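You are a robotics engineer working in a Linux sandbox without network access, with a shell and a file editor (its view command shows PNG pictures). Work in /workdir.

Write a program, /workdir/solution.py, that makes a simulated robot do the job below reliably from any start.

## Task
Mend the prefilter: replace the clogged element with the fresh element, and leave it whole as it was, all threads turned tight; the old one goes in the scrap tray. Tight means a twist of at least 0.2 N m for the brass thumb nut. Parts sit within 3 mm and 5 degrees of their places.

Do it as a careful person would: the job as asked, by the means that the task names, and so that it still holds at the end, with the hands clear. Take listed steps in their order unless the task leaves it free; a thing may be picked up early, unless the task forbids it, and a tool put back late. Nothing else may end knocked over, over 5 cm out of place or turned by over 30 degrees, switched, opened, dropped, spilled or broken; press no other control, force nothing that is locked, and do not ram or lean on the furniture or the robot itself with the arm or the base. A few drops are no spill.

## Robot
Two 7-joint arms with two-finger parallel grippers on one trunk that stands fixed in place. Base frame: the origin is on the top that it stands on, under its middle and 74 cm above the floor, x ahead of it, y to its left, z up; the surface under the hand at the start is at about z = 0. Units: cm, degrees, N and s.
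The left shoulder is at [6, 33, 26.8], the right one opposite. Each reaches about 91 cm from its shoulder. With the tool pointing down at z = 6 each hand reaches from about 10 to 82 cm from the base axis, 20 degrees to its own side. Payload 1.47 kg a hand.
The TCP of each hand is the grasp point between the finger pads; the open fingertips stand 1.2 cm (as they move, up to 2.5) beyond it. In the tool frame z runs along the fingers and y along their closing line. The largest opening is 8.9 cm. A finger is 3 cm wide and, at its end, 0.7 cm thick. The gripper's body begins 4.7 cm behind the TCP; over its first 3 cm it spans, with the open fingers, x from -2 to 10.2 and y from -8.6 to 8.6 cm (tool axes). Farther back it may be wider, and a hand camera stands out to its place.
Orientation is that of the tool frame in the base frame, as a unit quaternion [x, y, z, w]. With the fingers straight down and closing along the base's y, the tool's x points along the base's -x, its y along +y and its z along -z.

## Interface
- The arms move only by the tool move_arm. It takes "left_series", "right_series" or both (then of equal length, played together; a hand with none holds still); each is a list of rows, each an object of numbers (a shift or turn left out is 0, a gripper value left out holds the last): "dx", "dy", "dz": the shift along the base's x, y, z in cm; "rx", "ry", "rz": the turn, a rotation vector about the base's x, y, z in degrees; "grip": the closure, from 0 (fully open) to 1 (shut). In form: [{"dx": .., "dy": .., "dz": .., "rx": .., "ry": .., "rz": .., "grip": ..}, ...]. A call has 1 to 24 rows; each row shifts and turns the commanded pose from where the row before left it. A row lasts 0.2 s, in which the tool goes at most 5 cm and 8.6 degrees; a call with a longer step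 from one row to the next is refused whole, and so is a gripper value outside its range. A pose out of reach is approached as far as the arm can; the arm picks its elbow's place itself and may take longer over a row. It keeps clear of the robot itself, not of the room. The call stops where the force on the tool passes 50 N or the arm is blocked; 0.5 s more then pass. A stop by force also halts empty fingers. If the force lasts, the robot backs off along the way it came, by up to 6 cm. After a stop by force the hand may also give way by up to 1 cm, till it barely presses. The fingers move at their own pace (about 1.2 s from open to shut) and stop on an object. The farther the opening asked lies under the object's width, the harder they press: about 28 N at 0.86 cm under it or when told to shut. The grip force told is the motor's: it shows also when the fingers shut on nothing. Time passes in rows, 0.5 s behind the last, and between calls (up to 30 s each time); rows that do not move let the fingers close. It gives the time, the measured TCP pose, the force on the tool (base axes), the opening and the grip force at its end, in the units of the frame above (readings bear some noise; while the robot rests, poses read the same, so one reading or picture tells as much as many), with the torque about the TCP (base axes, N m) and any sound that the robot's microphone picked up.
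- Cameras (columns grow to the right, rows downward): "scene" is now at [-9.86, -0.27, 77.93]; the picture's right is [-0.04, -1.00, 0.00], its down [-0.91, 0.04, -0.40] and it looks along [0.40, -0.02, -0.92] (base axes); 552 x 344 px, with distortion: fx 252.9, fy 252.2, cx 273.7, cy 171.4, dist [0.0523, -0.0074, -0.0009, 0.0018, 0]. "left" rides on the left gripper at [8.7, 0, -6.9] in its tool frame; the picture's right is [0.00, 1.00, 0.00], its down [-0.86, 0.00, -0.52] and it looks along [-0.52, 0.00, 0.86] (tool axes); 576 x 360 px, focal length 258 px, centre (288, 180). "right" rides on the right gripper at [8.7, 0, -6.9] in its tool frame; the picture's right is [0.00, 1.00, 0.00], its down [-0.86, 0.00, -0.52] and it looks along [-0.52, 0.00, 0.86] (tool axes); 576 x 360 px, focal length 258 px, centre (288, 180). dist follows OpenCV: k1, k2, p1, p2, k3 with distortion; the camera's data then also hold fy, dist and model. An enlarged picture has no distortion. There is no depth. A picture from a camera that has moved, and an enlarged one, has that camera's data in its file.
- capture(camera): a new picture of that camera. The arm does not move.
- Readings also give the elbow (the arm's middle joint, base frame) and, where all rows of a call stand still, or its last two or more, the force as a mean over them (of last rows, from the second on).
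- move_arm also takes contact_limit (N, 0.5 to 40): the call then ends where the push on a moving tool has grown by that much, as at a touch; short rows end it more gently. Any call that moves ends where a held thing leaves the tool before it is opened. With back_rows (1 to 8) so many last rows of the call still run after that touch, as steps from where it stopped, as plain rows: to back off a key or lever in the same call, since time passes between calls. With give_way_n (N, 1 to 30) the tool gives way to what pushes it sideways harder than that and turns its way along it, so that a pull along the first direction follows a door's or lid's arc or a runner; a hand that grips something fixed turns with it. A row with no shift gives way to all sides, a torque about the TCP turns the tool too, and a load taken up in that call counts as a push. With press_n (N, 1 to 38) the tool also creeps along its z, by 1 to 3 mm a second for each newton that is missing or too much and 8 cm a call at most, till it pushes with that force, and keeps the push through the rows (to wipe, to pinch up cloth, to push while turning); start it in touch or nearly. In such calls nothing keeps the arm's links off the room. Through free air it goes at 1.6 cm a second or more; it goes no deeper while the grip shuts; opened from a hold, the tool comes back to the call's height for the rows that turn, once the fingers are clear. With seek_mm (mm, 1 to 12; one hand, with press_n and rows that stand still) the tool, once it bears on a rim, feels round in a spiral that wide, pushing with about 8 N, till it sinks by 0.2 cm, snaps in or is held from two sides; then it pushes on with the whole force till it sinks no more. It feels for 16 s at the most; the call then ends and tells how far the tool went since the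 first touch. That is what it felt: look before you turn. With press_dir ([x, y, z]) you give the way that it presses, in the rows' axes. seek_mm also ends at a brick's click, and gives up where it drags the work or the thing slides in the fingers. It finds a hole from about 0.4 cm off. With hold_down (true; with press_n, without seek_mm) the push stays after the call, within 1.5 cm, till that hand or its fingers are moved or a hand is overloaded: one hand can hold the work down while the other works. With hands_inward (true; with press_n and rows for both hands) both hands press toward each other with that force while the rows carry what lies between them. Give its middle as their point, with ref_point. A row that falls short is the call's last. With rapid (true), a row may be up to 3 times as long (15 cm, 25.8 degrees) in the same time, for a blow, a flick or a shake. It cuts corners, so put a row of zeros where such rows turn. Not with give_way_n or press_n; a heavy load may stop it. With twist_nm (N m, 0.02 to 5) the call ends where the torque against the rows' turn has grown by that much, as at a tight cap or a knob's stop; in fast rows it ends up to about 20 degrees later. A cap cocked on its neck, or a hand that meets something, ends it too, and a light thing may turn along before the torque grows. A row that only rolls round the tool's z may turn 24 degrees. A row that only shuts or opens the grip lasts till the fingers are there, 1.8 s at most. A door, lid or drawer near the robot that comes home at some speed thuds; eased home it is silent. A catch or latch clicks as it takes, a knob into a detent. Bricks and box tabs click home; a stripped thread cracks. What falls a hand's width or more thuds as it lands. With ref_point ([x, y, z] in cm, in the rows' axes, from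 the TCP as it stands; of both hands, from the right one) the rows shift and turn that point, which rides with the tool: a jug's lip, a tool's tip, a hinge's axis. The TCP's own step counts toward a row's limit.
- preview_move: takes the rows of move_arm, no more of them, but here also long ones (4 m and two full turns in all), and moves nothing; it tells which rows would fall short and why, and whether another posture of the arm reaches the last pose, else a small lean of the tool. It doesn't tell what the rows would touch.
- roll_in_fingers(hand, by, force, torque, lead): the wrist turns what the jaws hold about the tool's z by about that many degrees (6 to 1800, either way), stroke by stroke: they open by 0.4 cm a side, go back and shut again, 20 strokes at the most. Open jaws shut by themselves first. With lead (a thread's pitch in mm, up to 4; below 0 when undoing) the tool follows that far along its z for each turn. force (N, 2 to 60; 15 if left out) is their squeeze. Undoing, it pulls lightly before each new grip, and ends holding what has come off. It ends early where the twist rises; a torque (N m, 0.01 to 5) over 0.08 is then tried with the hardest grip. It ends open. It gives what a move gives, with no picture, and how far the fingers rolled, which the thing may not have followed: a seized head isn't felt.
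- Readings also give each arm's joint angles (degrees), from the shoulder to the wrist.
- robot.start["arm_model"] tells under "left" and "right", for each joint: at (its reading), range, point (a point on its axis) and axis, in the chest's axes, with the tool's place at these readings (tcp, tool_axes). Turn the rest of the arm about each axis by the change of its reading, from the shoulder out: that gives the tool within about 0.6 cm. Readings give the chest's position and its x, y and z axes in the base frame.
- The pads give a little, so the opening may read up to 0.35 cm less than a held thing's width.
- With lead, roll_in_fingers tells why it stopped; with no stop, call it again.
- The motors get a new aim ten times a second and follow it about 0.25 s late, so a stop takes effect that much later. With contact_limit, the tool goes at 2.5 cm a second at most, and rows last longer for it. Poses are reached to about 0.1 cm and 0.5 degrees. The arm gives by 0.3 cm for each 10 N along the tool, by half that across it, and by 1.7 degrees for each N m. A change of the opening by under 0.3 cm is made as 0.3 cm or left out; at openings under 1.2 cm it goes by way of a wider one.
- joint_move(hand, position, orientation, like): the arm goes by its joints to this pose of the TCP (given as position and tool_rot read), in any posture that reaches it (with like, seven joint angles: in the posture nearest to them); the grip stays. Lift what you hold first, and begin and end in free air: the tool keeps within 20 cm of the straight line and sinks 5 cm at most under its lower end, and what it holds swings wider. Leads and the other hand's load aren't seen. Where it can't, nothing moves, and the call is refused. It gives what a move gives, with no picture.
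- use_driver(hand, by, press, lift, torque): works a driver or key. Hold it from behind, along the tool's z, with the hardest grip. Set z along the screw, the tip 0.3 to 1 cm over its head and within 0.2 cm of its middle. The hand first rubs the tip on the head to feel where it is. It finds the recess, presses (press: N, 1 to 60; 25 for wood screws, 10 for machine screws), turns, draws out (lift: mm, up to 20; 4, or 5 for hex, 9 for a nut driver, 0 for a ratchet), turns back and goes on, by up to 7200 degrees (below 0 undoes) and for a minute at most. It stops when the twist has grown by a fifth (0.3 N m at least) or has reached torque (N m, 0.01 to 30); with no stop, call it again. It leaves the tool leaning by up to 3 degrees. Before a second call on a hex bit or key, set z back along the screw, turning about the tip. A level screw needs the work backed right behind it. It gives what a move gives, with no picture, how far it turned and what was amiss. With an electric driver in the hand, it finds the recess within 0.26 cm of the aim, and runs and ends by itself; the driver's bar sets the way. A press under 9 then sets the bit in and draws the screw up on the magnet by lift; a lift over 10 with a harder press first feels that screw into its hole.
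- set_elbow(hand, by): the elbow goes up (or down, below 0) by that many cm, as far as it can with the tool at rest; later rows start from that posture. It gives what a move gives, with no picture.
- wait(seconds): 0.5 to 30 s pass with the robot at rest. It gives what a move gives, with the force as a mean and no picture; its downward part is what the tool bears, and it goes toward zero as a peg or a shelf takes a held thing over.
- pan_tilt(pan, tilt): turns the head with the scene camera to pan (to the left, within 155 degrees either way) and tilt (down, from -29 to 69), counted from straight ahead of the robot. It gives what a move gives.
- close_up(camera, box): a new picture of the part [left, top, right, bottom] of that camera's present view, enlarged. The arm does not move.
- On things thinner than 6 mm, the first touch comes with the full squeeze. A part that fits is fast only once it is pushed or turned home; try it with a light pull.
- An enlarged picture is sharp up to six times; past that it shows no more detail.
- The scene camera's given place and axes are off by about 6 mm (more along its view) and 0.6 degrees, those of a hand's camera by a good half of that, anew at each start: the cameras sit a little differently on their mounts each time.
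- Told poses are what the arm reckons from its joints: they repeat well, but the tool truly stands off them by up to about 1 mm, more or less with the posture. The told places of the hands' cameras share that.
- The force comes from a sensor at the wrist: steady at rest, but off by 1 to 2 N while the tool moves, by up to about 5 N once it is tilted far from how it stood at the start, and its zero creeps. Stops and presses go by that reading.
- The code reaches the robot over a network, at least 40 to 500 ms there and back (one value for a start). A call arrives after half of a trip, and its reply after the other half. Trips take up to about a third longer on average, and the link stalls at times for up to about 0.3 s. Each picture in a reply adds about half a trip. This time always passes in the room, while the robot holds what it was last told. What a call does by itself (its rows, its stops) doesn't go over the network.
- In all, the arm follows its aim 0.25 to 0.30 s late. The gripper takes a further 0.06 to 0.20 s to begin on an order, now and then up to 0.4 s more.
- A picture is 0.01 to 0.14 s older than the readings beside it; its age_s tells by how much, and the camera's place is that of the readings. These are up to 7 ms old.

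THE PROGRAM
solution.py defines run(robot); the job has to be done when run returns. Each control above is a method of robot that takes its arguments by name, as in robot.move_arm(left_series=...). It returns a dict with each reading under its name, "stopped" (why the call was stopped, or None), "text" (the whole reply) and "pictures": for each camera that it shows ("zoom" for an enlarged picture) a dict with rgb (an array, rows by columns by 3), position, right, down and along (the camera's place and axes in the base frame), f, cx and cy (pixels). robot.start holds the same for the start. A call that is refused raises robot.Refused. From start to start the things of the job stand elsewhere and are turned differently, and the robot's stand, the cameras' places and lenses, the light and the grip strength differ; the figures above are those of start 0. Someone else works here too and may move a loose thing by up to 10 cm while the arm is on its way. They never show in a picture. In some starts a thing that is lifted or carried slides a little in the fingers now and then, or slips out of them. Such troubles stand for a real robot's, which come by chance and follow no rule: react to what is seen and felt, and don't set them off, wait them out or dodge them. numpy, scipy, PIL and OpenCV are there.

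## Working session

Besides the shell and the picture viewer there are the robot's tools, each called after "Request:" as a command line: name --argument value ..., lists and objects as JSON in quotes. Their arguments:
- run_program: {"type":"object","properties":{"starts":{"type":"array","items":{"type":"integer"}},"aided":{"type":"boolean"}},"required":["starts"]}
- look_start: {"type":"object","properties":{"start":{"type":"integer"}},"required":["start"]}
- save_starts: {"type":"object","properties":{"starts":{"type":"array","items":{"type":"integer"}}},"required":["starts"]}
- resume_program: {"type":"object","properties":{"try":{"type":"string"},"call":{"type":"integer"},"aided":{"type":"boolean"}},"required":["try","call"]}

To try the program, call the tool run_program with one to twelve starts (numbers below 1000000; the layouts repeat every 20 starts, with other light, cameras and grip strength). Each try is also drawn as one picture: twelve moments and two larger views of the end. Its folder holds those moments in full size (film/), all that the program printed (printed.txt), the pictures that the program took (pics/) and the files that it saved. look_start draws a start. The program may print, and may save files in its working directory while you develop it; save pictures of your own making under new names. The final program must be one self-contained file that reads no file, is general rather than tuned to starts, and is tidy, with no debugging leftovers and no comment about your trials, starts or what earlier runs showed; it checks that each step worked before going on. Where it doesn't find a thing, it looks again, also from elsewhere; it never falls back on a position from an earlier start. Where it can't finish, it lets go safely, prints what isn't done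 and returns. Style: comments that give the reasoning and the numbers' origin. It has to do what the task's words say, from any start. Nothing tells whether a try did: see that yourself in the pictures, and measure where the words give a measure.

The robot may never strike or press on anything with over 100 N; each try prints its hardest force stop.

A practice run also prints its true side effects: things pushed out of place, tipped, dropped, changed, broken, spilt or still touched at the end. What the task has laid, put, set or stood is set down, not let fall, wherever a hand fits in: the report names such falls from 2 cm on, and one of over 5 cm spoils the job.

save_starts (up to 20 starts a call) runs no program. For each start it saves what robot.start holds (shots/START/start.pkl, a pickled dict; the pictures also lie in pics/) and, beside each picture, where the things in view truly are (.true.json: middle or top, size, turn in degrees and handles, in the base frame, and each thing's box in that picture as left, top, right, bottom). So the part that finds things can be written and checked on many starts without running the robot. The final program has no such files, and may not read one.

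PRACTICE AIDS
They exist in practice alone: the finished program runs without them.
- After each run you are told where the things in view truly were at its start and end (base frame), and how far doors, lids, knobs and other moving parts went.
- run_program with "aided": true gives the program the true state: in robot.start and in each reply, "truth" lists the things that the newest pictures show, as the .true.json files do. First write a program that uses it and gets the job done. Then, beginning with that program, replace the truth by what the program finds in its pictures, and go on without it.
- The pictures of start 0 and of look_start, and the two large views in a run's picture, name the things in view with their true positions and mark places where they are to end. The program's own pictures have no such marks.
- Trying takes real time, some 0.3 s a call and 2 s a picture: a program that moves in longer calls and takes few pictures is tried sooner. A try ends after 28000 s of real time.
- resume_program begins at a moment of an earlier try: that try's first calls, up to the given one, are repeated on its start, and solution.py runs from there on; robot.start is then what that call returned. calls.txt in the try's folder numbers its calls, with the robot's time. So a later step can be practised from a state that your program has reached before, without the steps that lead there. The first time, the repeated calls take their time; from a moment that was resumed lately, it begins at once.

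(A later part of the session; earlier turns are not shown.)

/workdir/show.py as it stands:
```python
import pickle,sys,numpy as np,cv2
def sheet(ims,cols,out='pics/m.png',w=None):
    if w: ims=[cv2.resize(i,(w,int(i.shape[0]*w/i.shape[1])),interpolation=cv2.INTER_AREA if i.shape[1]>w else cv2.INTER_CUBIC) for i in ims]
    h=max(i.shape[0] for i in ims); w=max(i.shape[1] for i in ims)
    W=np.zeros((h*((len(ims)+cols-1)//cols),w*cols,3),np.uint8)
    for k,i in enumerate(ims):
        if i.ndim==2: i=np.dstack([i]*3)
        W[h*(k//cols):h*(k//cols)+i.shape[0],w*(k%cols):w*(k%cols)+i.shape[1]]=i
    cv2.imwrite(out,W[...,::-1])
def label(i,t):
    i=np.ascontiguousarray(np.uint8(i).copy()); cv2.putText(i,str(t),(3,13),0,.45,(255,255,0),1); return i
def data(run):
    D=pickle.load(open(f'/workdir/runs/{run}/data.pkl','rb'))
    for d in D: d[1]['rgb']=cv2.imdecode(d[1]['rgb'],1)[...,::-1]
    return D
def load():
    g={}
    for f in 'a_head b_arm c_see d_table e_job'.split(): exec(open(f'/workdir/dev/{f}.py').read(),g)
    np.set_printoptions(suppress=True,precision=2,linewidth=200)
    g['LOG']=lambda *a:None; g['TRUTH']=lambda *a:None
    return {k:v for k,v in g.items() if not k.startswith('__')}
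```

```bash
cd /workdir && cat dev/z_debug.py; cat sm.py; cat t11.py; cat off.py
```

```text
# ======== development only ========
import pickle
np.set_printoptions(suppress=True, precision=2, linewidth=220)
_LOG, _DATA, _STATE = [], [], {"calls": 0, "truth": [], "time": 0}
def _fmt(a):
    if isinstance(a, (float, np.floating)): return f"{a:.2f}"
    if isinstance(a, np.ndarray): return "[" + " ".join(_fmt(float(x)) for x in a.ravel()) + "]"
    if isinstance(a, (list, tuple)): return "(" + " ".join(_fmt(x) for x in a) + ")"
    return str(a)[:600]
def LOG(*a):
    _LOG.append(f"{_STATE['calls']:4d} {_STATE['time']:6.1f} " + " ".join(_fmt(x) for x in a))
def MARK(t):
    LOG("DONE", t); i = globals().get("_INJ", {}); i["step"] = 0; i["n"] = i.get("n", 0) + 1
def TRUTH(thing, xy):
    c = [t for t in _STATE["truth"] if thing.name.split()[-1 if thing.kind is NUT else 0] in t["name"] and "centre" in t]
    if not c: return "TRUE none"
    t = min(c, key=lambda t: apart(t["centre"], xy)); return ("TRUE", t["centre"], t["yaw"], t["tilt"])
def _keep(f):
    def g(self, *a, **k):
        v = f(self, *a, **k)
        jpg = cv2.imencode(".jpg", np.uint8(v.rgb)[..., ::-1], [cv2.IMWRITE_JPEG_QUALITY, 96, cv2.IMWRITE_JPEG_SAMPLING_FACTOR, cv2.IMWRITE_JPEG_SAMPLING_FACTOR_444])[1]
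        _DATA.append((_STATE["calls"], dict(rgb=jpg, position=v.origin, right=v.axes[0], down=v.axes[1], along=v.axes[2], f=v.focus[0], fy=v.focus[1], cx=v.centre[0], cy=v.centre[1], dist=v.dist), _STATE["truth"]))
        return v
    return g
HandCamera.look, HeadCamera.look = _keep(HandCamera.look), _keep(HeadCamera.look)
class _Spy:
    def __init__(self, robot): self._r, self.start, self.Refused = robot, robot.start, robot.Refused
    def __getattr__(self, name):
        def f(**k):
            _STATE["calls"] += 1
            r = getattr(self._r, name)(**k)
            _STATE["time"] = r.get("time", _STATE["time"])
            if name in ("capture", "close_up"):
                _STATE["truth"] = r.get("truth", [])
            elif name == "preview_move":
                if "every row is in reach" not in r["text"]: LOG("   ? preview", r["text"].replace("\n", " ")[:200])
            else:
                e = [l for l in r["text"].split("\n") if not l.startswith(("left", "right_", "right joints", "chest", "head", "time")) or "out of reach" in l]
                e = [l for l in e if "as was asked" not in l and "amount asked" not in l and not (name == "set_elbow") and "as at a touch" not in l and "stops so far" not in l and "hardest press" not in l]
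                el = r.get("right_elbow")
                if el is not None and _STATE.get("table") and _STATE["table"].wall_gaps(np.array(el)) < 11.5: LOG("   ! elbow     gap", _STATE["table"].wall_gaps(np.array(el)))
                if el is not None and el[2] < 40: LOG("   ! elbow low", el, r.get("right_joint angles"))
                if e: LOG("   !", name, " | ".join(l[:130] for l in e))
            return r
        return f
_run = run
_ti = Table.__init__
def _ti2(self): _ti(self); _STATE["table"] = self
Table.__init__ = _ti2
_print = print
def print(t):
    if not t.startswith('Setback'): _print(t[:110])
def run(robot):
    import traceback
    spy = _STATE["robot"] = _Spy(robot)
    try:
        _run(spy)
    except Exception:
        LOG(traceback.format_exc()[-900:].replace("\n", " / ")); print(traceback.format_exc()[-500:])
    open("log.txt", "w").write("\n".join(_LOG) + "\n")
    pickle.dump(_DATA, open("data.pkl", "wb"))
"""sm.py run-prefix : compact story of each try"""
import sys,glob,re
for d in sorted(glob.glob(f'/workdir/runs/{sys.argv[1]}*')):
    out=[]; L=open(d+'/log.txt').read().split('\n')
    for l in L:
        m=re.match(r'\s*(\d+)\s+([\d.]+)\s+(.*)',l)
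        if not m: continue
        c,t,r=m.groups()
        n=lambda s:[float(x) for x in re.findall(r'-?\d+\.?\d*',s)]
        if r.startswith('INJECT'): v=n(r); out.append(f'\n  {c} DROP({v[0]:.0f},{v[1]:.0f},{v[2]:.0f})')
        elif r.startswith('TROUBLE') and 'slipped' not in r: out.append(f'[{c} {r[8:60]}]')
        elif r.startswith('examine'):
            a=re.match(r'examine (.*?) (left|right) (-?[\d.]+) \[(.*?)\] (.*)',r); p=n(a[4]); tr=n(a[5].split('((')[0]) if 'none' not in a[5][:12] else None
            e=((p[0]-tr[0])**2+(p[1]-tr[1])**2+(p[2]-tr[2])**2)**.5 if tr and len(tr)>4 else 99
            ok=e<.6 and abs(abs(p[4])-tr[4])<20
            out.append(f"ex{'L' if a[2]=='left' else ''}{float(a[3])*100:+.0f}"+(f"t{tr[4]:.0f}" if ok and tr[4]>3 else '' if ok else f"!({p[0]:.0f},{p[1]:.0f},{p[2]:.1f},t{p[4]:.0f}"+(f" e{e:.1f} t{tr[4]:.0f})" if e<3 else ")")))
        elif r.startswith('grip '):
            a=re.search(r'(True|False) (\S+)',r); out.append('G' if a[1]=='True' else 'g'+(a[2] if float(a[2]) else ''))
        elif r.startswith('put_down'):
            v=n(r); out.append(f"p{'L' if ' left ' in r else ''}"+(f"{v[3]:+.1f}" if abs(v[3])>.5 else ''))
        elif r.startswith('insert'): out.append('i')
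        elif r.startswith('DONE'): out.append('|')
        elif 'Traceback' in r or 'Error' in r: out.append('EXC '+r[-300:])
        elif r.startswith('!') and 'thud' not in r and 'click' not in r and 'hardest press' not in r.split('|')[0]: out.append(f'<{c} {r[11:75]}>')
    print('==',d[14:],L[-2][:11],open(d+'/printed.txt').read().strip().split('\n')[-1][:70]); t=' '.join(out).replace('| | ','||').replace('| |','||'); N=int(sys.argv[2]) if len(sys.argv)>2 else 1500; print(t if len(t)<N else t[:N*2//3]+' ...... '+t[-N//3:])
from show import *
import sys
D=data(sys.argv[1]); a,b=int(sys.argv[2]),int(sys.argv[3])
ims=[label(d[1]['rgb'],d[0]) for d in D if a<=d[0]<=b]
print(len(ims)); sheet(ims[:int(sys.argv[4]) if len(sys.argv)>4 else 12],3,w=576)
"""offline Finder from a run's data"""
import numpy as np, re
from show import data
np.set_printoptions(suppress=True,precision=2,linewidth=200)
def load(run):
    src=''.join(open('/workdir/dev/'+f).read() for f in ['a_head.py','b_arm.py','c_see.py','d_table.py','e_job.py'])
    g={'LOG':lambda *a:None,'TRUTH':lambda *a:None}; exec(src,g)
    D=data(run); log=open(f'/workdir/runs/{run}/log.txt').read()
    nums=lambda s:np.array([float(x) for x in re.findall(r'-?\d+\.\d+',s)])
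    st=nums([l for l in log.split('\n') if ' studs ' in l][0].split('studs')[1])[:4].reshape(2,2)
    sv=nums([l for l in log.split('\n') if ' survey ' in l][0].split('survey')[1])
    F=g['Finder'].__new__(g['Finder']); F.table=T=g['Table'](); F.attempt=1; F.studs=list(st); F.things=[]
    v=g['View'](D[0][1],T.screens); T.chart(v.placed(v.origin+sv[-3:],v.axes)); T.note_filter(F.studs)
    def views(call): return [g['View'](d[1],T.screens) for d in D if d[0]<=call][-2:]
    return g,F,views
```

```bash
cd /workdir && grep -n "" runs/058_start262/log.txt | cut -c1-250 | awk -F: '$1>=100 && $1<=200' | grep -v guesses | head -70; ls runs/058_start262 runs/058_start262/film | head -40; python3 t11.py 058_start262 180 220
```

```text
100: 283  528.2 go_over 0 ([19.83 -4.24 26.00] 67.00 0.00) z 26.00 2
101: 286  530.9 tray ([17.20 -11.80] 45.00)
102: 287  530.9 go_over 0 ([17.80 -12.12 3.45] 152.15 25) z 30.00 2
103: 291  538.3 repose ([17.80 -12.12 30.00] 152.15 25) [37.00 -43.00 -0.00 142.00 23.00 91.00 -117.00] [38.00 -43.00 -0.00 142.00 22.00 91.00 -116.00] [-7.00 -43.00 52.00]
104: 294  552.8 put_down clogged element right [17.20 -11.80 2.00] -0.00 91.62 25 [46.00 -12.00 -0.00 168.00 40.00 38.00 -141.00] 1.57
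105: 300  562.6 repose ([25.49 -5.14 30.00] 152.15 0.00) [55.00 -27.00 0.00 131.00 0.00 76.00 -97.00] [54.00 -27.00 0.00 130.00 0.00 77.00 -97.00] [1.00 -40.00 55.00]
106: 301  562.6 go_over 0 ([20.33 -4.44 26.00] 67.00 0.00) z 26.00 2
107: 305  567.6 tray ([17.25 -11.75] 45.00)
108: 306  567.6 go_over 0 ([16.03 -7.97 18.14] 107.00 0.00) z 18.14 2
109: 310  570.7 go_over 0 ([21.10 -12.70 18.14] -13.00 0.00) z 18.14 2
112: 315  576.9 examine clogged element right 0.24 [17.34 -11.76 1.96 241.40 87.68 0.00] (TRUE (17.40 -11.80 2.00) -31.00 89) ((0.24 89) (0.24 87) (0.06 90) (0.06 90) (-0.09 34) (-0.09 37) (-0.14 40))
113: 315  576.9 DONE put the clogged element in the tray
114: 316  576.9 go_over 0 ([20.71 6.82 18.14] 20.00 0.00) z 18.14 2
115: 319  581.8 go_over 0 ([13.89 8.02 18.14] 140.00 0.00) z 18.14 2
118: 322  586.4 examine fresh element right 0.25 [17.21 5.13 2.58 8.69 0.00 0.00] (TRUE (17.30 5.10 2.50) 15.00 0) ((0.25 0) (-0.10 67) (-0.13 84) (-0.15 90) (-0.17 177) (-0.18 83) (-0.23 90))
119: 322  586.4   grips ((1.92 100 0.00 0.00) (2.45 -20 0.00 0.00) (2.63 85 0.00 0.00) (2.64 -95 0.00 0.00))
120: 323  586.4 go_over 0 ([17.21 5.13 4.70] 173.69 0.00) z 17.30 2
121: 326  594.0 centred fresh element [17.21 5.13 5.00] (([17.13 5.16] 0.79 False))
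122: 334  604.1 grip fresh element 3.17 [-0.90 -0.40 1.10] True 0.00 [60.00 7.00 14.00 144.00 -3.00 30.00 -98.00]
123: 336  606.5 go_over 0 ([26.43 10.29 8.70] 60.00 0.00) z 19.55 2
124: 345  623.3 insert fresh element (0 0) True 0.04 [0.20 2.90 0.80]
125: 348  627.3 go_over 0 ([30.43 10.29 18.14] 0.00 0.00) z 18.14 2
126: 352  630.9 go_over 0 ([24.43 13.75 18.14] 120.00 0.00) z 18.14 2
129: 355  635.6 examine fresh element right 0.21 [26.36 10.14 6.50 -3.09 0.00 0.00] (TRUE (26.50 10.20 6.50) -98.00 0) ((0.21 0) (-0.11 0) (-0.11 0) (-0.12 73) (-0.13 73) (-0.17 84) (-0.21 84))
130: 355  635.6 DONE fit the fresh element
131: 356  635.6 go_over 0 ([30.50 -7.04 20.79] 120.00 0.00) z 20.79 2
132: 359  640.5 go_over 0 ([34.50 -13.96 20.79] -60.00 0.00) z 23.30 2
135: 365  649.1 examine cover right 0.20 [33.04 -11.35 3.51 310.07 131.16 -0.54] (TRUE (33.10 -11.40 3.50) -140.00 130) ((0.20 131) (0.05 180) (0.05 178) (-0.00 90) (-0.00 95) (-0.12 135) (-0.12 7))
136: 365  649.1   grips ((1.68 -89 -22 40) (3.78 91 -25 0) (3.78 -89 25 0) (3.78 -89 45 0))
137: 366  649.1 go_over 0 ([32.69 -10.93 4.96] -49.93 -22) z 17.61 2
138: 371  665.0 grip cover 4.75 [-1.30 0.10 1.20] False 40 [24.00 1.00 6.00 150.00 36.00 39.00 50.00]
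139: 373  667.4 PEEK lifted -22.00 4.75 (TRUE (33.00 -11.20 6.90) -140.00 129) [32.75 -10.99 8.49]
140: 374  667.4 go_over 0 ([34.77 -14.61 3.16] 124.85 18) z 25.81 2
141: 382  678.6 PEEK over 18.00 4.75 (TRUE (34.30 -13.60 24.80) 35.00 91) [35.00 -14.55 25.81]
142: 384  691.1 put_down cover right [34.00 -13.50 2.40] 0.32 92.26 18 [61.00 4.00 -35.00 151.00 37.00 35.00 -130.00] 7.23
143: 385  691.1 PEEK touch 18.00 4.75 (TRUE (34.20 -13.60 2.40) 35.00 91) [34.83 -14.58 3.48]
144: 391  701.0 repose ([35.74 -16.00 30.00] 124.85 0.00) [30.00 -27.00 0.00 130.00 0.00 76.00 -95.00] [30.00 -27.00 0.00 130.00 0.00 76.00 -95.00] [-1.00 -37.00 55.00]
145: 392  701.0 go_over 0 ([30.94 -10.93 20.79] 140.00 0.00) z 20.79 2
146: 395  702.7 go_over 0 ([28.44 -19.99 20.79] -20.00 0.00) z 20.79 2
149: 399  709.5 examine cover right 0.21 [34.25 -13.55 2.55 124.88 90.00 -1.16] (TRUE (34.20 -13.70 2.40) 35.00 89) ((0.21 89) (0.11 126) (0.09 129) (-0.06 180) (-0.08 180) (-0.09 180) (-0.09 129))
150: 399  709.5   grips ((1.17 90 -33 90) (3.51 -90 0 0) (3.52 90 0 0) (3.73 -90 25 0))
151: 400  709.5 go_over 0 ([34.63 -14.10 3.07] 124.88 -33) z 23.62 2
152: 407  734.1 grip cover 4.75 [-0.80 -0.30 1.10] False 90 [40.00 9.00 9.00 146.00 -50.00 46.00 -34.00]
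153: 409  736.5 PEEK lifted -33.00 4.75 (TRUE (34.40 -13.60 5.90) 35.00 90) [34.63 -14.03 6.60]
154: 410  736.5 go_over 0 ([32.07 -20.48 3.04] -50.64 57) z 30.00 2
155: 419  751.1 repose ([32.07 -20.48 30.00] -50.64 57) [67.00 -29.00 0.00 144.00 -49.00 96.00 126.00] [63.00 -29.00 3.00 144.00 -48.00 95.00 125.00] [2.00 -41.00 55.00]
156: 421  751.1 PEEK over 57.00 4.75 (TRUE (32.70 -21.20 30.70) -137.00 3) [32.07 -20.42 30.01]
157: 423  765.5 put_down cover right [32.50 -21.00 3.70] 0.16 -76.29 57 [57.00 14.00 3.00 152.00 -62.00 64.00 165.00] 6.31
158: 424  765.5 PEEK touch 57.00 4.75 (TRUE (32.80 -21.10 3.80) -137.00 3) [32.14 -20.43 3.20]
159: 430  776.8 repose ([33.92 -13.60 30.00] -50.64 0.00) [35.00 -27.00 0.00 131.00 0.00 76.00 85.00] [33.00 -27.00 1.00 131.00 1.00 76.00 85.00] [-1.00 -38.00 55.00]
160: 431  776.8 go_over 0 ([24.07 -22.40 20.79] -60.00 0.00) z 20.79 2
161: 434  778.9 go_over 0 ([33.19 -17.06 20.79] 80.00 0.00) z 20.79 2
164: 441  787.5 examine cover right 0.39 [32.42 -20.86 3.70 132.57 0.00 0.00] (TRUE (32.40 -20.90 3.70) -137.00 0) ((0.39 2) (-0.02 178) (-0.02 180) (-0.03 180) (-0.06 132) (-0.10 180) (-0.11 130))
165: 441  787.5   grips ((0.04 18 0.00 0.00) (2.54 18 0 0.00) (8.30 18 0 0.00) (14.38 -72 60 0))
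166: 442  787.5 go_over 0 ([32.42 -20.86 8.70] 42.57 0.00) z 17.30 2
167: 447  795.9 centred cover [32.42 -20.86 7.40] (([28.83 -24.18] 0.80 False) ([35.89 -17.58] 0.82 False))
168: 451  802.4 grip cover 2.81 [-0.70 -0.10 1.40] True 0.00 [39.00 -21.00 -16.00 163.00 -9.00 38.00 -12.00]
169: 453  804.8 go_over 0 ([26.43 10.29 12.70] 44.99 0.00) z 23.55 2
170: 454  806.1    ! move_arm stopped in row 4 (right hand): the held thing left the tool; the commanded pose is now the measured one
171: 454  806.1 TROUBLE it slipped out of the fingers
172: 456  807.5 go_over 0 ([32.48 -16.93 20.79] 87.00 0.00) z 20.79 2
173: 460  810.5 go_over 0 ([24.08 -23.34 20.79] -53.00 0.00) z 20.79 2
176: 464  816.2 examine cover right -0.19 [31.50 -25.22 3.63 171.69 -2.87 0.00] (TRUE (31.40 -30.70 2.40) 179.00 90) ((-0.21 1))
177: 468  824.8 repose ([30.00 -14.00 42.00] 38.37 0.00) [38.00 -30.00 0.00 113.00 0.00 97.00 -0.00] [39.00 -30.00 -0.00 113.00 -0.00 97.00 1.00] [-2.00 -39.00 55.00]
183: 475  824.8 go_over 0 ([30.49 -21.79 20.79] 27.00 0.00) z 20.79 2
184: 478  833.9 go_over 0 ([27.05 -19.26 20.79] 107.00 0.00) z 20.79 2
187: 481  837.9 examine cover right 0.08 [31.21 -30.58 2.32 261.56 89.38 2.33] (TRUE (31.40 -30.70 2.40) 179.00 90) ((0.08 89) (-0.04 128) (-0.04 129) (-0.04 52) (-0.05 52) (-0.06 129) (-0.17 0))
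188: 481  837.9   grips ((4.41 76 -25 0) (6.27 -104 25 0) (10.15 76 0 0) (16.81 -104 45 0))
189: 482  837.9 go_over 0 ([31.43 -29.16 3.12] 81.56 -25) z 17.62 2
190: 487  855.2 grip cover 4.68 [-1.40 -0.30 2.10] False 0 [27.00 -5.00 -5.00 160.00 -33.00 42.00 -31.00]
runs/058_start262:
calls.txt
data.pkl
film
film.png
log.txt
pics
printed.txt
solution.py

runs/058_start262/film:
00_0s.png
01_46s.png
02_86s.png
03_145s.png
04_209s.png
05_327s.png
06_443s.png
07_644s.png
08_761s.png
09_918s.png
10_1073s.png
11_1305s.png
0Traceback (most recent call last):
  File "/workdir/t11.py", line 5, in <module>
    print(len(ims)); sheet(ims[:int(sys.argv[4]) if len(sys.argv)>4 else 12],3,w=576)
                     ~~~~~^^^^^^^^^^^^^^^^^^^^^^^^^^^^^^^^^^^^^^^^^^^^^^^^^^^^^^^^^^^
  File "/workdir/show.py", line 4, in sheet
    h=max(i.shape[0] for i in ims); w=max(i.shape[1] for i in ims)
ValueError: max() iterable argument is empty
```

View /workdir/runs/058_start262/film.png

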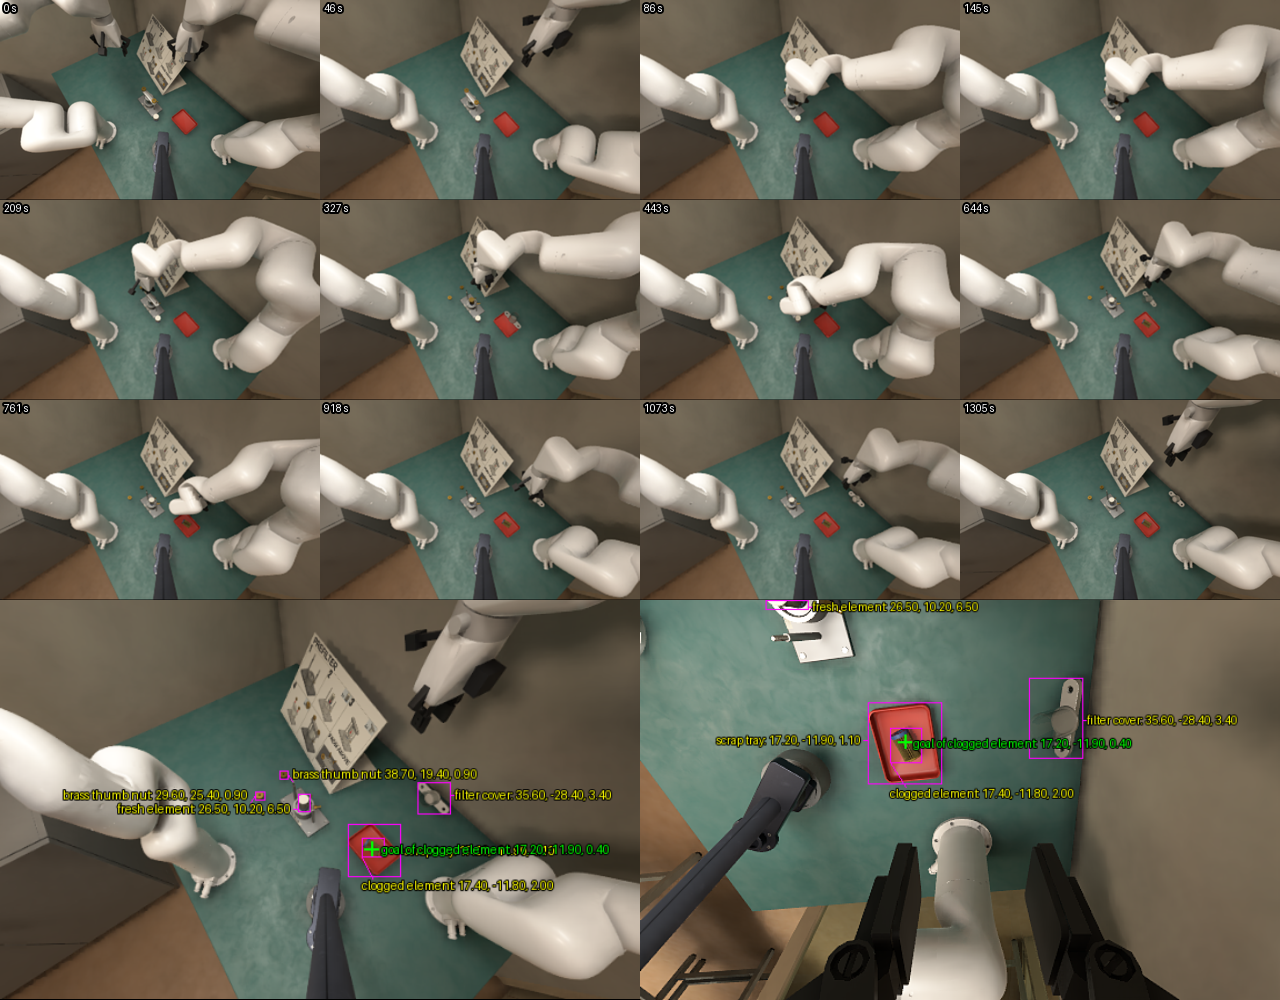

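```bash
cd /workdir && sed -n 1,17p runs/058_start262/log.txt | cut -c1-250; grep -n "" runs/058_start262/log.txt | cut -c1-250 | awk -F: '$1>=190 && $1<=260' | grep -v guesses | head -50; cat dz.py | head -80
```

```text
   2    6.2 repose ([11.00 82.00 32.00] 85.00 0.00) [-84.00 3.00 -0.00 99.00 -0.00 79.00 1.00] [-71.00 3.00 -14.00 99.00 1.00 79.00 0.00] [7.00 40.00 56.00]
   3    8.1 repose ([-22.00 78.00 32.00] 122.00 0.00) [-122.00 10.00 -0.00 89.00 -0.00 80.00 0.00] [-118.00 10.00 -4.00 89.00 1.00 81.00 -1.00] [1.00 42.00 55.00]
   3    8.1 DONE move the left arm away
   7   14.8 repose ([30.00 -14.00 42.00] 38.37 0.00) [38.00 -30.00 0.00 113.00 0.00 97.00 -0.00] [39.00 -30.00 -0.00 113.00 -0.00 97.00 0.00] [-2.00 -39.00 55.00]
   9   15.8 leaflet [57.40 7.10 -145.80]
  14   22.5 repose ([26.54 10.16 24.00] 124.55 0.00) [65.00 1.00 0.00 114.00 0.00 65.00 -60.00] [55.00 1.00 9.00 113.00 -0.00 66.00 -60.00] [9.00 -28.00 56.00]
  32   41.0 studs ([23.03 6.88] [29.84 13.69]) 0.01 10 [-0.06 -0.40 0.57 0.13 0.10 0.10] 9.63
  32   41.0 leaflet [57.70 7.10 -145.80]
  37   48.4 repose ([30.00 -14.00 42.00] 38.37 0.00) [38.00 -30.00 0.00 113.00 0.00 97.00 -0.00] [39.00 -30.00 -0.00 113.00 -0.00 97.00 0.00] [-2.00 -39.00 55.00]
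  38   48.4 tray ([16.70 -11.60] 45.00)
  39   48.4   guesses fresh element [28.00 6.00] 26.00 ((0.09 [17.00 5.40 2.50 0.00 0.00]) (-0.13 [17.80 6.00 1.60 306.60 90.00]) (-0.15 [18.20 5.40 1.60 188.70 90.00]))
  39   48.4 survey [26.43 10.29] 44.99 ([16.70 -11.60] 0.40 0.00 [6.50 5.00] 45.00) [16.95 5.45 2.50 0.00 0.00 0.00] [-0.11 0.13 0.00]
  39   48.4 DONE find the filter, the tray and the fresh element
  40   48.4 go_over 0 ([23.03 6.88 14.15] 143.88 0.00) z 17.30 2
  74  150.9 unscrewed 14 0.00 2.56
  75  150.9 go_over 0 ([38.50 19.50 2.75] 58.24 0.08) z 17.60 2
  80  165.6 put_down first nut right [38.50 19.50 0.90] 0.03 0.00 0.08 [48.00 43.00 12.00 90.00 -11.00 48.00 6.00] -0.20
190: 487  855.2 grip cover 4.68 [-1.40 -0.30 2.10] False 0 [27.00 -5.00 -5.00 160.00 -33.00 42.00 -31.00]
191: 489  857.6 go_over 0 ([33.02 -14.84 3.12] -68.65 -25) z 27.97 3
192: 491  861.7 INJECT [31.44 -29.02 22.71] -25.00
193: 492  863.1 TROUBLE it slipped out of the fingers
194: 496  867.7 repose ([36.45 -18.65 30.00] 98.16 0.00) [25.00 -28.00 0.00 131.00 0.00 76.00 -73.00] [26.00 -28.00 -0.00 131.00 -0.00 77.00 -73.00] [-2.00 -37.00 55.00]
195: 500  872.4 repose ([30.00 -14.00 42.00] 38.37 0.00) [38.00 -30.00 0.00 113.00 0.00 97.00 -0.00] [38.00 -30.00 -0.00 113.00 -0.00 97.00 0.00] [-2.00 -39.00 55.00]
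196: 501  872.4 go_over 0 ([33.39 -20.29 20.79] 14.00 0.00) z 20.79 2
197: 504  874.9 go_over 0 ([26.56 -18.06 20.79] 114.00 0.00) z 20.79 2
200: 508  880.1 examine cover right 0.22 [35.59 -28.37 3.48 311.31 130.00 0.00] (TRUE (35.60 -28.40 3.50) -139.00 130) ((0.22 130) (-0.04 97) (-0.05 93) (-0.09 132) (-0.12 55) (-0.20 1) (-0.23 2))
201: 509  880.1 go_over 0 ([26.66 -27.97 20.79] 114.00 0.00) z 20.79 2
202: 513  888.3 go_over 0 ([34.43 -19.51 20.79] 34.00 0.00) z 20.79 2
205: 516  892.0 examine cover right 0.27 [35.67 -28.43 3.43 310.69 131.71 0.00] (TRUE (35.60 -28.40 3.50) -139.00 130) ((0.27 131) (0.07 104) (0.06 104) (0.02 183) (0.01 184) (-0.09 0) (-0.15 1))
206: 516  892.0   grips ((12.69 -58 60 0) (13.68 -58 45 0) (26.75 -58 25 0) (36.86 -58 0 0))
207: 516  892.0 TROUBLE the place is out of reach
208: 521  904.2 repose ([30.00 -14.00 42.00] 38.37 0.00) [38.00 -30.00 0.00 113.00 0.00 97.00 -0.00] [39.00 -30.00 -0.00 113.00 -0.00 97.00 0.00] [-2.00 -39.00 55.00]
209: 522  904.2 go_over 0 ([33.44 -19.76 20.79] 41.00 0.00) z 20.79 2
210: 525  906.7 go_over 0 ([29.49 -18.14 20.79] 121.00 0.00) z 20.79 2
213: 529  911.3 examine cover right 0.28 [35.61 -28.33 3.52 311.31 130.00 0.62] (TRUE (35.60 -28.40 3.50) -139.00 130) ((0.26 130) (0.01 182) (0.00 180) (0.00 92) (-0.02 91) (-0.08 -1) (-0.17 50))
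214: 529  911.3   grips ((13.52 -58 60 0) (14.53 -58 45 0) (26.05 -58 25 0) (36.17 -58 0 0))
215: 529  911.3 TROUBLE the place is out of reach
216: 535  924.9 repose ([30.00 -14.00 42.00] 38.37 0.00) [38.00 -30.00 0.00 113.00 0.00 97.00 -0.00] [38.00 -30.00 0.00 113.00 0.00 97.00 0.00] [-2.00 -39.00 55.00]
217: 536  924.9 go_over 0 ([32.34 -20.00 20.79] 48.00 0.00) z 20.79 2
218: 539  927.4 go_over 0 ([26.76 -26.99 20.79] 108.00 0.00) z 20.79 2
221: 542  930.9 examine cover right 0.29 [35.60 -28.39 3.34 310.77 130.54 0.00] (TRUE (35.60 -28.40 3.50) -139.00 130) ((0.29 129) (0.05 184) (0.05 185) (0.03 93) (-0.04 2) (-0.06 1) (-0.07 52))
222: 542  930.9   grips ((14.60 -58 60 0) (15.60 -58 45 0) (26.35 -58 25 0) (36.46 -58 0 0))
223: 542  930.9 TROUBLE the place is out of reach
224: 547  944.8 repose ([30.00 -14.00 42.00] 38.37 0.00) [38.00 -30.00 0.00 113.00 0.00 97.00 -0.00] [39.00 -30.00 -0.00 113.00 -0.00 97.00 0.00] [-2.00 -39.00 55.00]
225: 548  944.8 go_over 0 ([30.63 -21.44 20.79] 15.00 0.00) z 20.79 2
226: 551  947.3 go_over 0 ([23.28 -20.90 20.79] 115.00 0.00) z 20.79 2
229: 556  953.4 examine cover right 0.26 [35.70 -28.42 3.36 310.69 130.00 0.00] (TRUE (35.60 -28.40 3.50) -139.00 130) ((0.25 130) (0.05 189) (0.04 187) (-0.01 97) (-0.04 0) (-0.10 50) (-0.13 45))
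230: 556  953.4   grips ((15.70 -58 60 0) (16.69 -58 45 0) (26.82 -58 25 0) (36.93 -58 0 0))
231: 556  953.4 TROUBLE the place is out of reach
232: 562  968.1 repose ([30.00 -14.00 42.00] 38.37 0.00) [38.00 -30.00 0.00 113.00 0.00 97.00 -0.00] [38.00 -30.00 1.00 113.00 0.00 97.00 0.00] [-2.00 -39.00 55.00]
233: 563  968.1 go_over 0 ([33.32 -19.79 20.79] 42.00 0.00) z 20.79 2
234: 566  970.6 go_over 0 ([25.38 -18.34 20.79] 102.00 0.00) z 20.79 2
237: 569  974.1 examine cover right 0.28 [35.51 -28.39 3.36 311.31 129.46 0.00] (TRUE (35.60 -28.40 3.50) -139.00 130) ((0.27 130) (0.06 104) (0.06 194) (0.04 191) (-0.03 90) (-0.06 0) (-0.13 47))
238: 570  974.1 go_over 1 ([34.94 -26.86 10.25] -75.00 60) z 30.00 2
239: 575  988.5 repose ([34.94 -26.86 30.00] -75.00 60) [51.00 -18.00 0.00 137.00 -46.00 102.00 133.00] [48.00 -19.00 2.00 137.00 -46.00 101.00 132.00] [3.00 -36.00 56.00]
240: 578  999.1 drag [35.51 -28.39] [-0.71 0.71 0.00] ([34.94 -26.86 10.25] -75.00 60) [-0.00 0.04 -0.69] [-1.00 0.20 1.20] (2.55 2.56 3.04 3.64 5.48)
241: 583 1007.2 repose ([35.16 -14.33 30.00] -54.35 0.00) [33.00 -26.00 0.00 130.00 0.00 76.00 87.00] [33.00 -26.00 0.00 130.00 -0.00 76.00 87.00] [-1.00 -37.00 55.00]
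242: 584 1007.2 go_over 0 ([33.13 -19.77 20.79] 42.00 0.00) z 20.79 2
243: 589 1012.2 go_over 0 ([22.37 -22.46 20.79] 122.00 0.00) z 20.79 2
246: 594 1017.7 examine cover right 0.22 [35.57 -28.36 3.44 310.69 130.00 0.00] (TRUE (35.60 -28.40 3.40) -139.00 129) ((0.22 129) (0.01 100) (-0.01 99) (-0.02 187) (-0.07 0) (-0.18 52) (-0.18 49))
247: 594 1017.7   grips ((16.57 -58 60 0) (17.56 -58 45 0) (26.15 -58 25 0) (36.26 -58 0 0))
248: 594 1017.7 TROUBLE the place is out of reach
249: 600 1032.3 repose ([30.00 -14.00 42.00] 38.37 0.00) [38.00 -30.00 0.00 113.00 0.00 97.00 -0.00] [39.00 -30.00 -0.00 113.00 -0.00 97.00 0.00] [-2.00 -39.00 55.00]
250: 601 1032.3 go_over 0 ([35.78 -16.36 20.79] 89.00 0.00) z 20.79 2
251: 604 1034.8 go_over 0 ([26.70 -27.18 20.79] 109.00 0.00) z 20.79 2
254: 607 1037.7 examine cover right 0.27 [35.50 -28.33 3.34 310.69 129.38 0.00] (TRUE (35.60 -28.40 3.40) -139.00 129) ((0.26 132) (0.06 95) (0.05 92) (0.03 186) (0.03 186) (-0.08 0) (-0.15 50))
255: 608 1037.7 go_over 1 ([35.45 -28.40 10.58] 120.00 -25) z 17.62 2
"""offline dead-zone test of the planning: kinematic mock of the arm"""
import sys, pickle, glob, re, math, numpy as np, time
from show import data
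np.set_printoptions(suppress=True,precision=1,linewidth=200)
src=''.join(open('/workdir/dev/'+f).read() for f in ['a_head.py','b_arm.py','c_see.py','d_table.py','e_job.py'])
g={'LOG':lambda *a:None,'TRUTH':lambda *a:None,'MARK':lambda *a:None}; exec(src,g); globals().update({k:v for k,v in g.items() if not k.startswith('__')})
class R:
    class Refused(Exception): pass
    start=pickle.load(open('shots/0/start.pkl','rb'))
class MH(Hand):
    width=4.0; swung=False; force=np.zeros(3); joints=np.zeros(7)
    pos=property(lambda s:s.aim); rot=property(lambda s:s.aim_rot)
    def __init__(s,job,side):
        s.robot,s.side,s.wall_gaps,s.now,s.job,s.held=R,side,job.table.wall_gaps,R.start,job,None
        s.put(Aim(np.array([30.,-14,42]),38.) if side=='right' else Mover.LEFT_WAY[-1])
    def put(s,a): s.aim,s.aim_rot=a.pos.copy(),a.rot
    def ok(s,a):
        w=a.carry([0,0,-WRIST_BACK]); out=apart(w,SHOULDER[s.side]); up=w[2]-SHOULDER_HEIGHT
        if math.hypot(out-WRIST_OFFSET,up)>62.5 or abs(a.phi-s.outward(a.pos))>135: return False
        if s.side=='left' and np.linalg.norm(np.linspace(SHOULDER['left'],a.pos[:2],20)-[30,-14],axis=1).min()<17: return False
        return True
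    def reaches(s,way):
        way=[s.pose,*way]; return all(s.ok(a.toward(b,t)) for a,b in zip(way,way[1:]) for t in (.33,.67,1))
    def head_for(s,goal,opening=None):
        p=s.pose; s.put(max((p.toward(goal,t) for t in np.linspace(0,1,11) if t==0 or s.ok(p.toward(goal,t))),key=lambda a:-np.linalg.norm(a.pos-goal.pos)))
    def repose(s,a):
        if not s.posture(a): raise OutOfReach('no posture')
        s.put(a)
    def settle(s,a): pass
    def raise_elbow(s): pass
    def play(s,*a,**k): pass
    def grip(s,o): s.held=None; s.width=max(o,0.1)
    def feel(s,pos,limit,step=0.4):
        j=s.job; p=s.pose._replace(pos=np.array(pos,float))
        if limit==3.0:
            p=p._replace(pos=p.pos+[0,0,1.3]); s.aim=p.pos; T=j.table; pts=p.carry(j.shape(j.grip.opening,p.lean))
            room=min(T.room(pts,('tray','walls'))+0.6,T.wall_gaps(pts).min()+1.5)
            j.story.append(f'put{p.pos[:2].round()}L{p.lean:.0f}r{room:.1f}'.replace(' ',''))
            if room<0: raise Trouble('put collides')
            return True
        if limit==6.0:
            pts=p.carry(hand_shape(j.trying.opening,p.lean)); T=j.table
            room=min(T.room(pts,(j.target.name,'tray','walls','leaflet'))+0.6,T.blocks and min(b.gap(pts).min() for b in T.blocks['leaflet'])+1.0,T.wall_gaps(pts).min()+1.5)
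            j.story.append((s.side[0],round(p.phi-s.outward(p.pos)),round(p.lean),j.trying.turn,round(float(room),1)))
            if room<0: raise Trouble('collides')
        s.aim=p.pos; return False
class J(Job):
    def __init__(s,table,studs):
        s.robot,s.table,s.studs,s.attempt,s.blocked,s.load,s.grip,s.story=R,table,studs,0,[],None,None,[]
        s.left,s.right=MH(s,'left'),MH(s,'right'); s.hand=s.right; s.things=[]; s.cover=s.fresh=Thing('c',COVER,'aside')
        s.right.put(Aim(np.array([28.,0,17.3]),56.))
    def locate(s,t): s.table.note(t)
    def search_tray(s,*a): pass
    def drag(s,n): s.story.append('drag')
    def centred(s,t,grip): return grip
    def lower(s,pos): s.hand.aim=np.array(pos,float)
    def hold(s,t,grip): s.hand.width=grip.width; Job.hold(s,t,grip)
    trying=property(lambda s:s.target.misses[-1])
def layout(run):
    D=data(run); log=open(f'/workdir/runs/{run}/log.txt').read()
    nums=lambda s:np.array([float(x) for x in re.findall(r'-?\d+\.\d+',s)])
    st=nums([l for l in log.split('\n') if ' studs ' in l][0].split('studs')[1])[:4].reshape(2,2)
    sv=nums([l for l in log.split('\n') if ' survey ' in l][0].split('survey')[1])
    tr=nums([l for l in log.split('\n') if ' tray (' in l][0].split('tray')[1])
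    T=Table(); v=View(D[0][1],T.screens); T.chart(v.placed(v.origin+sv[-3:],v.axes)); T.note_filter(list(st)); T.note_tray(tr[:2],tr[2])
    return {k:[tuple(b) for b in v] for k,v in T.blocks.items()},T.edges,list(st)
def layouts():
    try: return pickle.load(open('dz.pkl','rb'))
    except FileNotFoundError:
        L={}
        for r in sorted(glob.glob('runs/05[15]_*')):
            n=int(r.split('start')[1])%20
            if n not in L: L[n]=layout(r[5:])
        pickle.dump(L,open('dz.pkl','wb')); return L
def table(l):
    T=Table(); T.blocks={k:[Block(*b) for b in v] for k,v in l[0].items()}; T.edges=l[1]; return T
def trial(l,kind,xy,ang,tilt,full):
    T=table(l); t=Thing('x',kind,'astray'); t.stand(xy,0.0,ang,tilt); j=J(T,l[2]); j.target=t
    def step():
        if full: j.fetch(t)
```

```bash
cd /workdir && grep -n "INJECT" runs/058_start311/log.txt; awk '$1>=340 && $1<=420' runs/058_start311/log.txt | cut -c1-230 | head -40; python3 t11.py 058_start311 345 400 9
```

```text
30: 140  322.2 INJECT [26.52 10.20 23.57] -0.00
71: 228  461.5 INJECT [18.51 10.79 19.59] -0.00
125: 344  662.0 INJECT [26.51 10.29 23.54] -0.00
 340  655.5 grip cover 2.81 [-0.70 -0.90 2.70] True 0.00 [60.00 39.00 2.00 85.00 -2.00 56.00 1.00]
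 342  658.0 go_over 0 ([26.55 10.28 12.70] 44.96 0.00) z 23.55 2
 344  662.0 INJECT [26.51 10.29 23.54] -0.00
 345  663.5 TROUBLE it slipped out of the fingers
 347  664.7 go_over 0 ([28.07 13.98 20.79] 67.00 0.00) z 20.79 2
 350  666.3 go_over 0 ([38.20 7.60 20.79] -13.00 0.00) z 20.79 2
 352  669.5   guesses cover [26.51 10.30] 3.48 ((0.05 [27.20 10.00 7.70 137.30 0.00]) (-0.03 [27.90 9.60 8.30 132.60 20.00]) (-0.03 [26.30 11.20 8.30 317.20 20.00]))
 352  669.5   guesses cover [26.51 10.30] 3.48 ((-0.04 [26.80 10.70 7.70 14.20 0.00]) (-0.05 [26.10 8.90 7.70 104.20 0.00]) (-0.07 [25.80 11.20 7.70 179.90 0.00]))
 352  669.5 examine cover right -0.07 [26.72 11.14 8.25 179.91 1.16 0.00] (TRUE (29.30 13.50 10.20) -120.00 31) ((-0.07 0) (-0.07 2) (-0.07 0) (-0.10 -2) (-0.15 22) (-0.17 23) (-0.21 20))
 356  680.2 repose ([30.00 -14.00 42.00] 38.37 0.00) [38.00 -30.00 -0.00 113.00 -0.00 97.00 -0.00] [37.00 -30.00 1.00 113.00 0.00 97.00 -1.00] [-2.00 -39.00 55.00]
 358  680.2   guesses cover [38.97 19.52] 5.00 ((0.01 [34.10 15.80 3.70 146.80 0.00]) (-0.03 [35.00 17.00 3.50 331.40 130.00]) (-0.04 [35.00 14.60 4.20 127.80 50.00]))
 359  680.2   guesses cover [36.85 16.05] 5.00 ((0.10 [26.30 9.60 7.70 127.80 0.00]) (0.03 [32.60 14.40 3.70 142.00 0.00]) (0.02 [33.80 13.50 4.20 127.80 50.00]))
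 360  680.2   guesses cover [28.87 7.96] 5.00 ((0.05 [26.30 9.60 7.70 127.80 0.00]) (0.00 [27.70 11.70 10.20 142.00 0.00]) (-0.04 [26.50 9.60 7.70 170.40 0.00]))
 361  680.2   guesses cover [26.07 -2.86] 5.00 ((0.06 [26.50 9.60 7.70 127.80 0.00]) (-0.01 [27.50 11.70 10.20 137.30 0.00]) (-0.02 [27.70 10.70 8.30 137.30 20.00]))
 362  680.2   guesses cover [28.50 26.50] 5.00 ((-0.26 [23.80 23.90 3.70 113.60 180.00]) (-0.26 [24.80 22.50 3.70 132.60 180.00]) (-0.28 [27.80 26.00 3.70 132.60 0.00]))
 363  680.2   guesses cover [36.85 13.05] 5.00 ((0.07 [26.30 9.60 7.70 127.80 0.00]) (0.03 [33.80 13.50 4.20 127.80 50.00]) (0.02 [32.40 14.40 3.70 142.00 0.00]))
 364  680.2   guesses cover [33.23 16.90] 5.00 ((0.05 [26.50 9.60 7.70 127.80 0.00]) (0.03 [32.80 14.30 3.70 142.00 0.00]) (0.02 [33.90 13.40 4.20 127.80 50.00]))
 365  680.2 go_over 0 ([36.74 14.82 20.79] 7.00 0.00) z 20.79 2
 369  695.8 go_over 0 ([30.36 17.53 20.79] 127.00 0.00) z 20.79 2
 374  702.4   guesses cover [32.77 14.33] 3.48 ((0.06 [26.50 11.20 7.70 18.90 0.00]) (0.02 [25.10 10.70 7.70 179.90 0.00]) (-0.02 [26.10 11.00 8.30 18.90 20.00]))
 374  702.4   guesses cover [32.77 14.33] 3.48 ((-0.03 [27.70 9.30 7.70 127.80 0.00]) (-0.06 [25.60 10.50 7.70 42.60 0.00]) (-0.09 [30.40 14.60 2.40 132.60 90.00]))
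 374  702.4 examine cover right -0.03 [26.47 11.21 7.70 17.70 0.00 0.00] (TRUE (29.30 13.50 10.20) -120.00 31) ((-0.06 0) (-0.06 2) (-0.11 86) (-0.12 90) (-0.12 87) (-0.17 132) (-0.20 55))
 375  702.4 go_over 0 ([24.06 14.41 20.79] 127.00 0.00) z 20.79 2
 378  708.9 go_over 0 ([30.44 11.70 20.79] 7.00 0.00) z 20.79 2
 381  714.0   guesses cover [26.47 11.21] 3.48 ((-0.07 [26.10 11.00 10.20 14.20 0.00]) (-0.07 [27.50 9.80 7.70 123.10 0.00]) (-0.08 [26.10 11.00 10.20 179.90 0.00]))
 381  714.0   guesses cover [26.47 11.21] 3.48 ((0.00 [26.50 11.40 7.70 165.70 0.00]) (-0.00 [27.00 11.70 7.70 0.00 0.00]) (-0.05 [27.00 8.90 7.70 137.30 0.00]))
 381  714.0 examine cover right -0.06 [26.75 11.47 8.03 168.03 0.00 0.00] (TRUE (29.30 13.50 10.20) -120.00 31) ((-0.07 0) (-0.08 0) (-0.09 0) (-0.09 0) (-0.14 0) (-0.14 0) (-0.16 17))
 382  714.0 go_over 0 ([38.72 17.47 20.79] 7.00 0.00) z 20.79 2
 386  722.2 go_over 0 ([32.34 20.18 20.79] 127.00 0.00) z 20.79 2
 394  730.7   guesses cover [34.75 16.98] 3.48 ((-0.02 [31.70 13.90 2.40 317.20 90.00]) (-0.06 [32.20 14.20 4.20 317.20 50.00]) (-0.07 [31.50 14.20 2.40 132.60 90.00]))
 394  730.7   guesses cover [34.75 16.98] 3.48 ((-0.06 [27.90 10.00 7.70 118.40 0.00]) (-0.08 [25.60 11.20 7.70 18.90 0.00]) (-0.09 [25.80 10.50 7.70 156.20 0.00]))
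 394  730.7 examine cover right -0.06 [31.58 14.36 3.40 125.59 88.22 0.00] (TRUE (29.30 13.50 10.20) -120.00 31) ((-0.06 180) (-0.07 88) (-0.08 130) (-0.09 136) (-0.12 92) (-0.12 53) (-0.18 52))
 395  730.7 go_over 0 ([31.20 21.35 26.00] 67.00 0.00) z 26.00 2
 400  740.5   guesses cover [26.51 10.30] 14.00 ((0.05 [14.10 4.20 3.70 142.00 180.00]) (0.05 [15.50 6.60 3.70 161.00 0.00]) (0.04 [27.20 10.00 7.70 137.30 0.00]))
 401  740.5 go_over 0 ([12.97 8.06 20.79] 107.00 0.00) z 20.79 2
 405  748.9 go_over 0 ([18.04 3.33 20.79] -13.00 0.00) z 20.79 2
 409  755.3   guesses cover [14.14 4.23] 3.48 ((-0.22 [17.40 7.70 4.20 42.60 50.00]) (-0.25 [11.10 0.70 3.70 165.70 0.00]) (-0.25 [17.60 6.30 3.50 37.90 130.00]))
 409  755.3   guesses cover [14.14 4.23] 3.48 ((-0.23 [10.60 0.70 3.70 71.00 0.00]) (-0.25 [10.60 2.10 4.20 232.00 50.00]) (-0.27 [10.90 3.80 4.20 250.90 50.00]))
 409  755.3 examine cover right -1.00 [14.14 4.23 3.70 142.03 180.00 0.00] (TRUE (29.30 13.50 10.20) -120.00 31) ()
 410  755.3 go_over 0 ([19.51 7.05 20.79] 7.00 0.00) z 20.79 2
17
```

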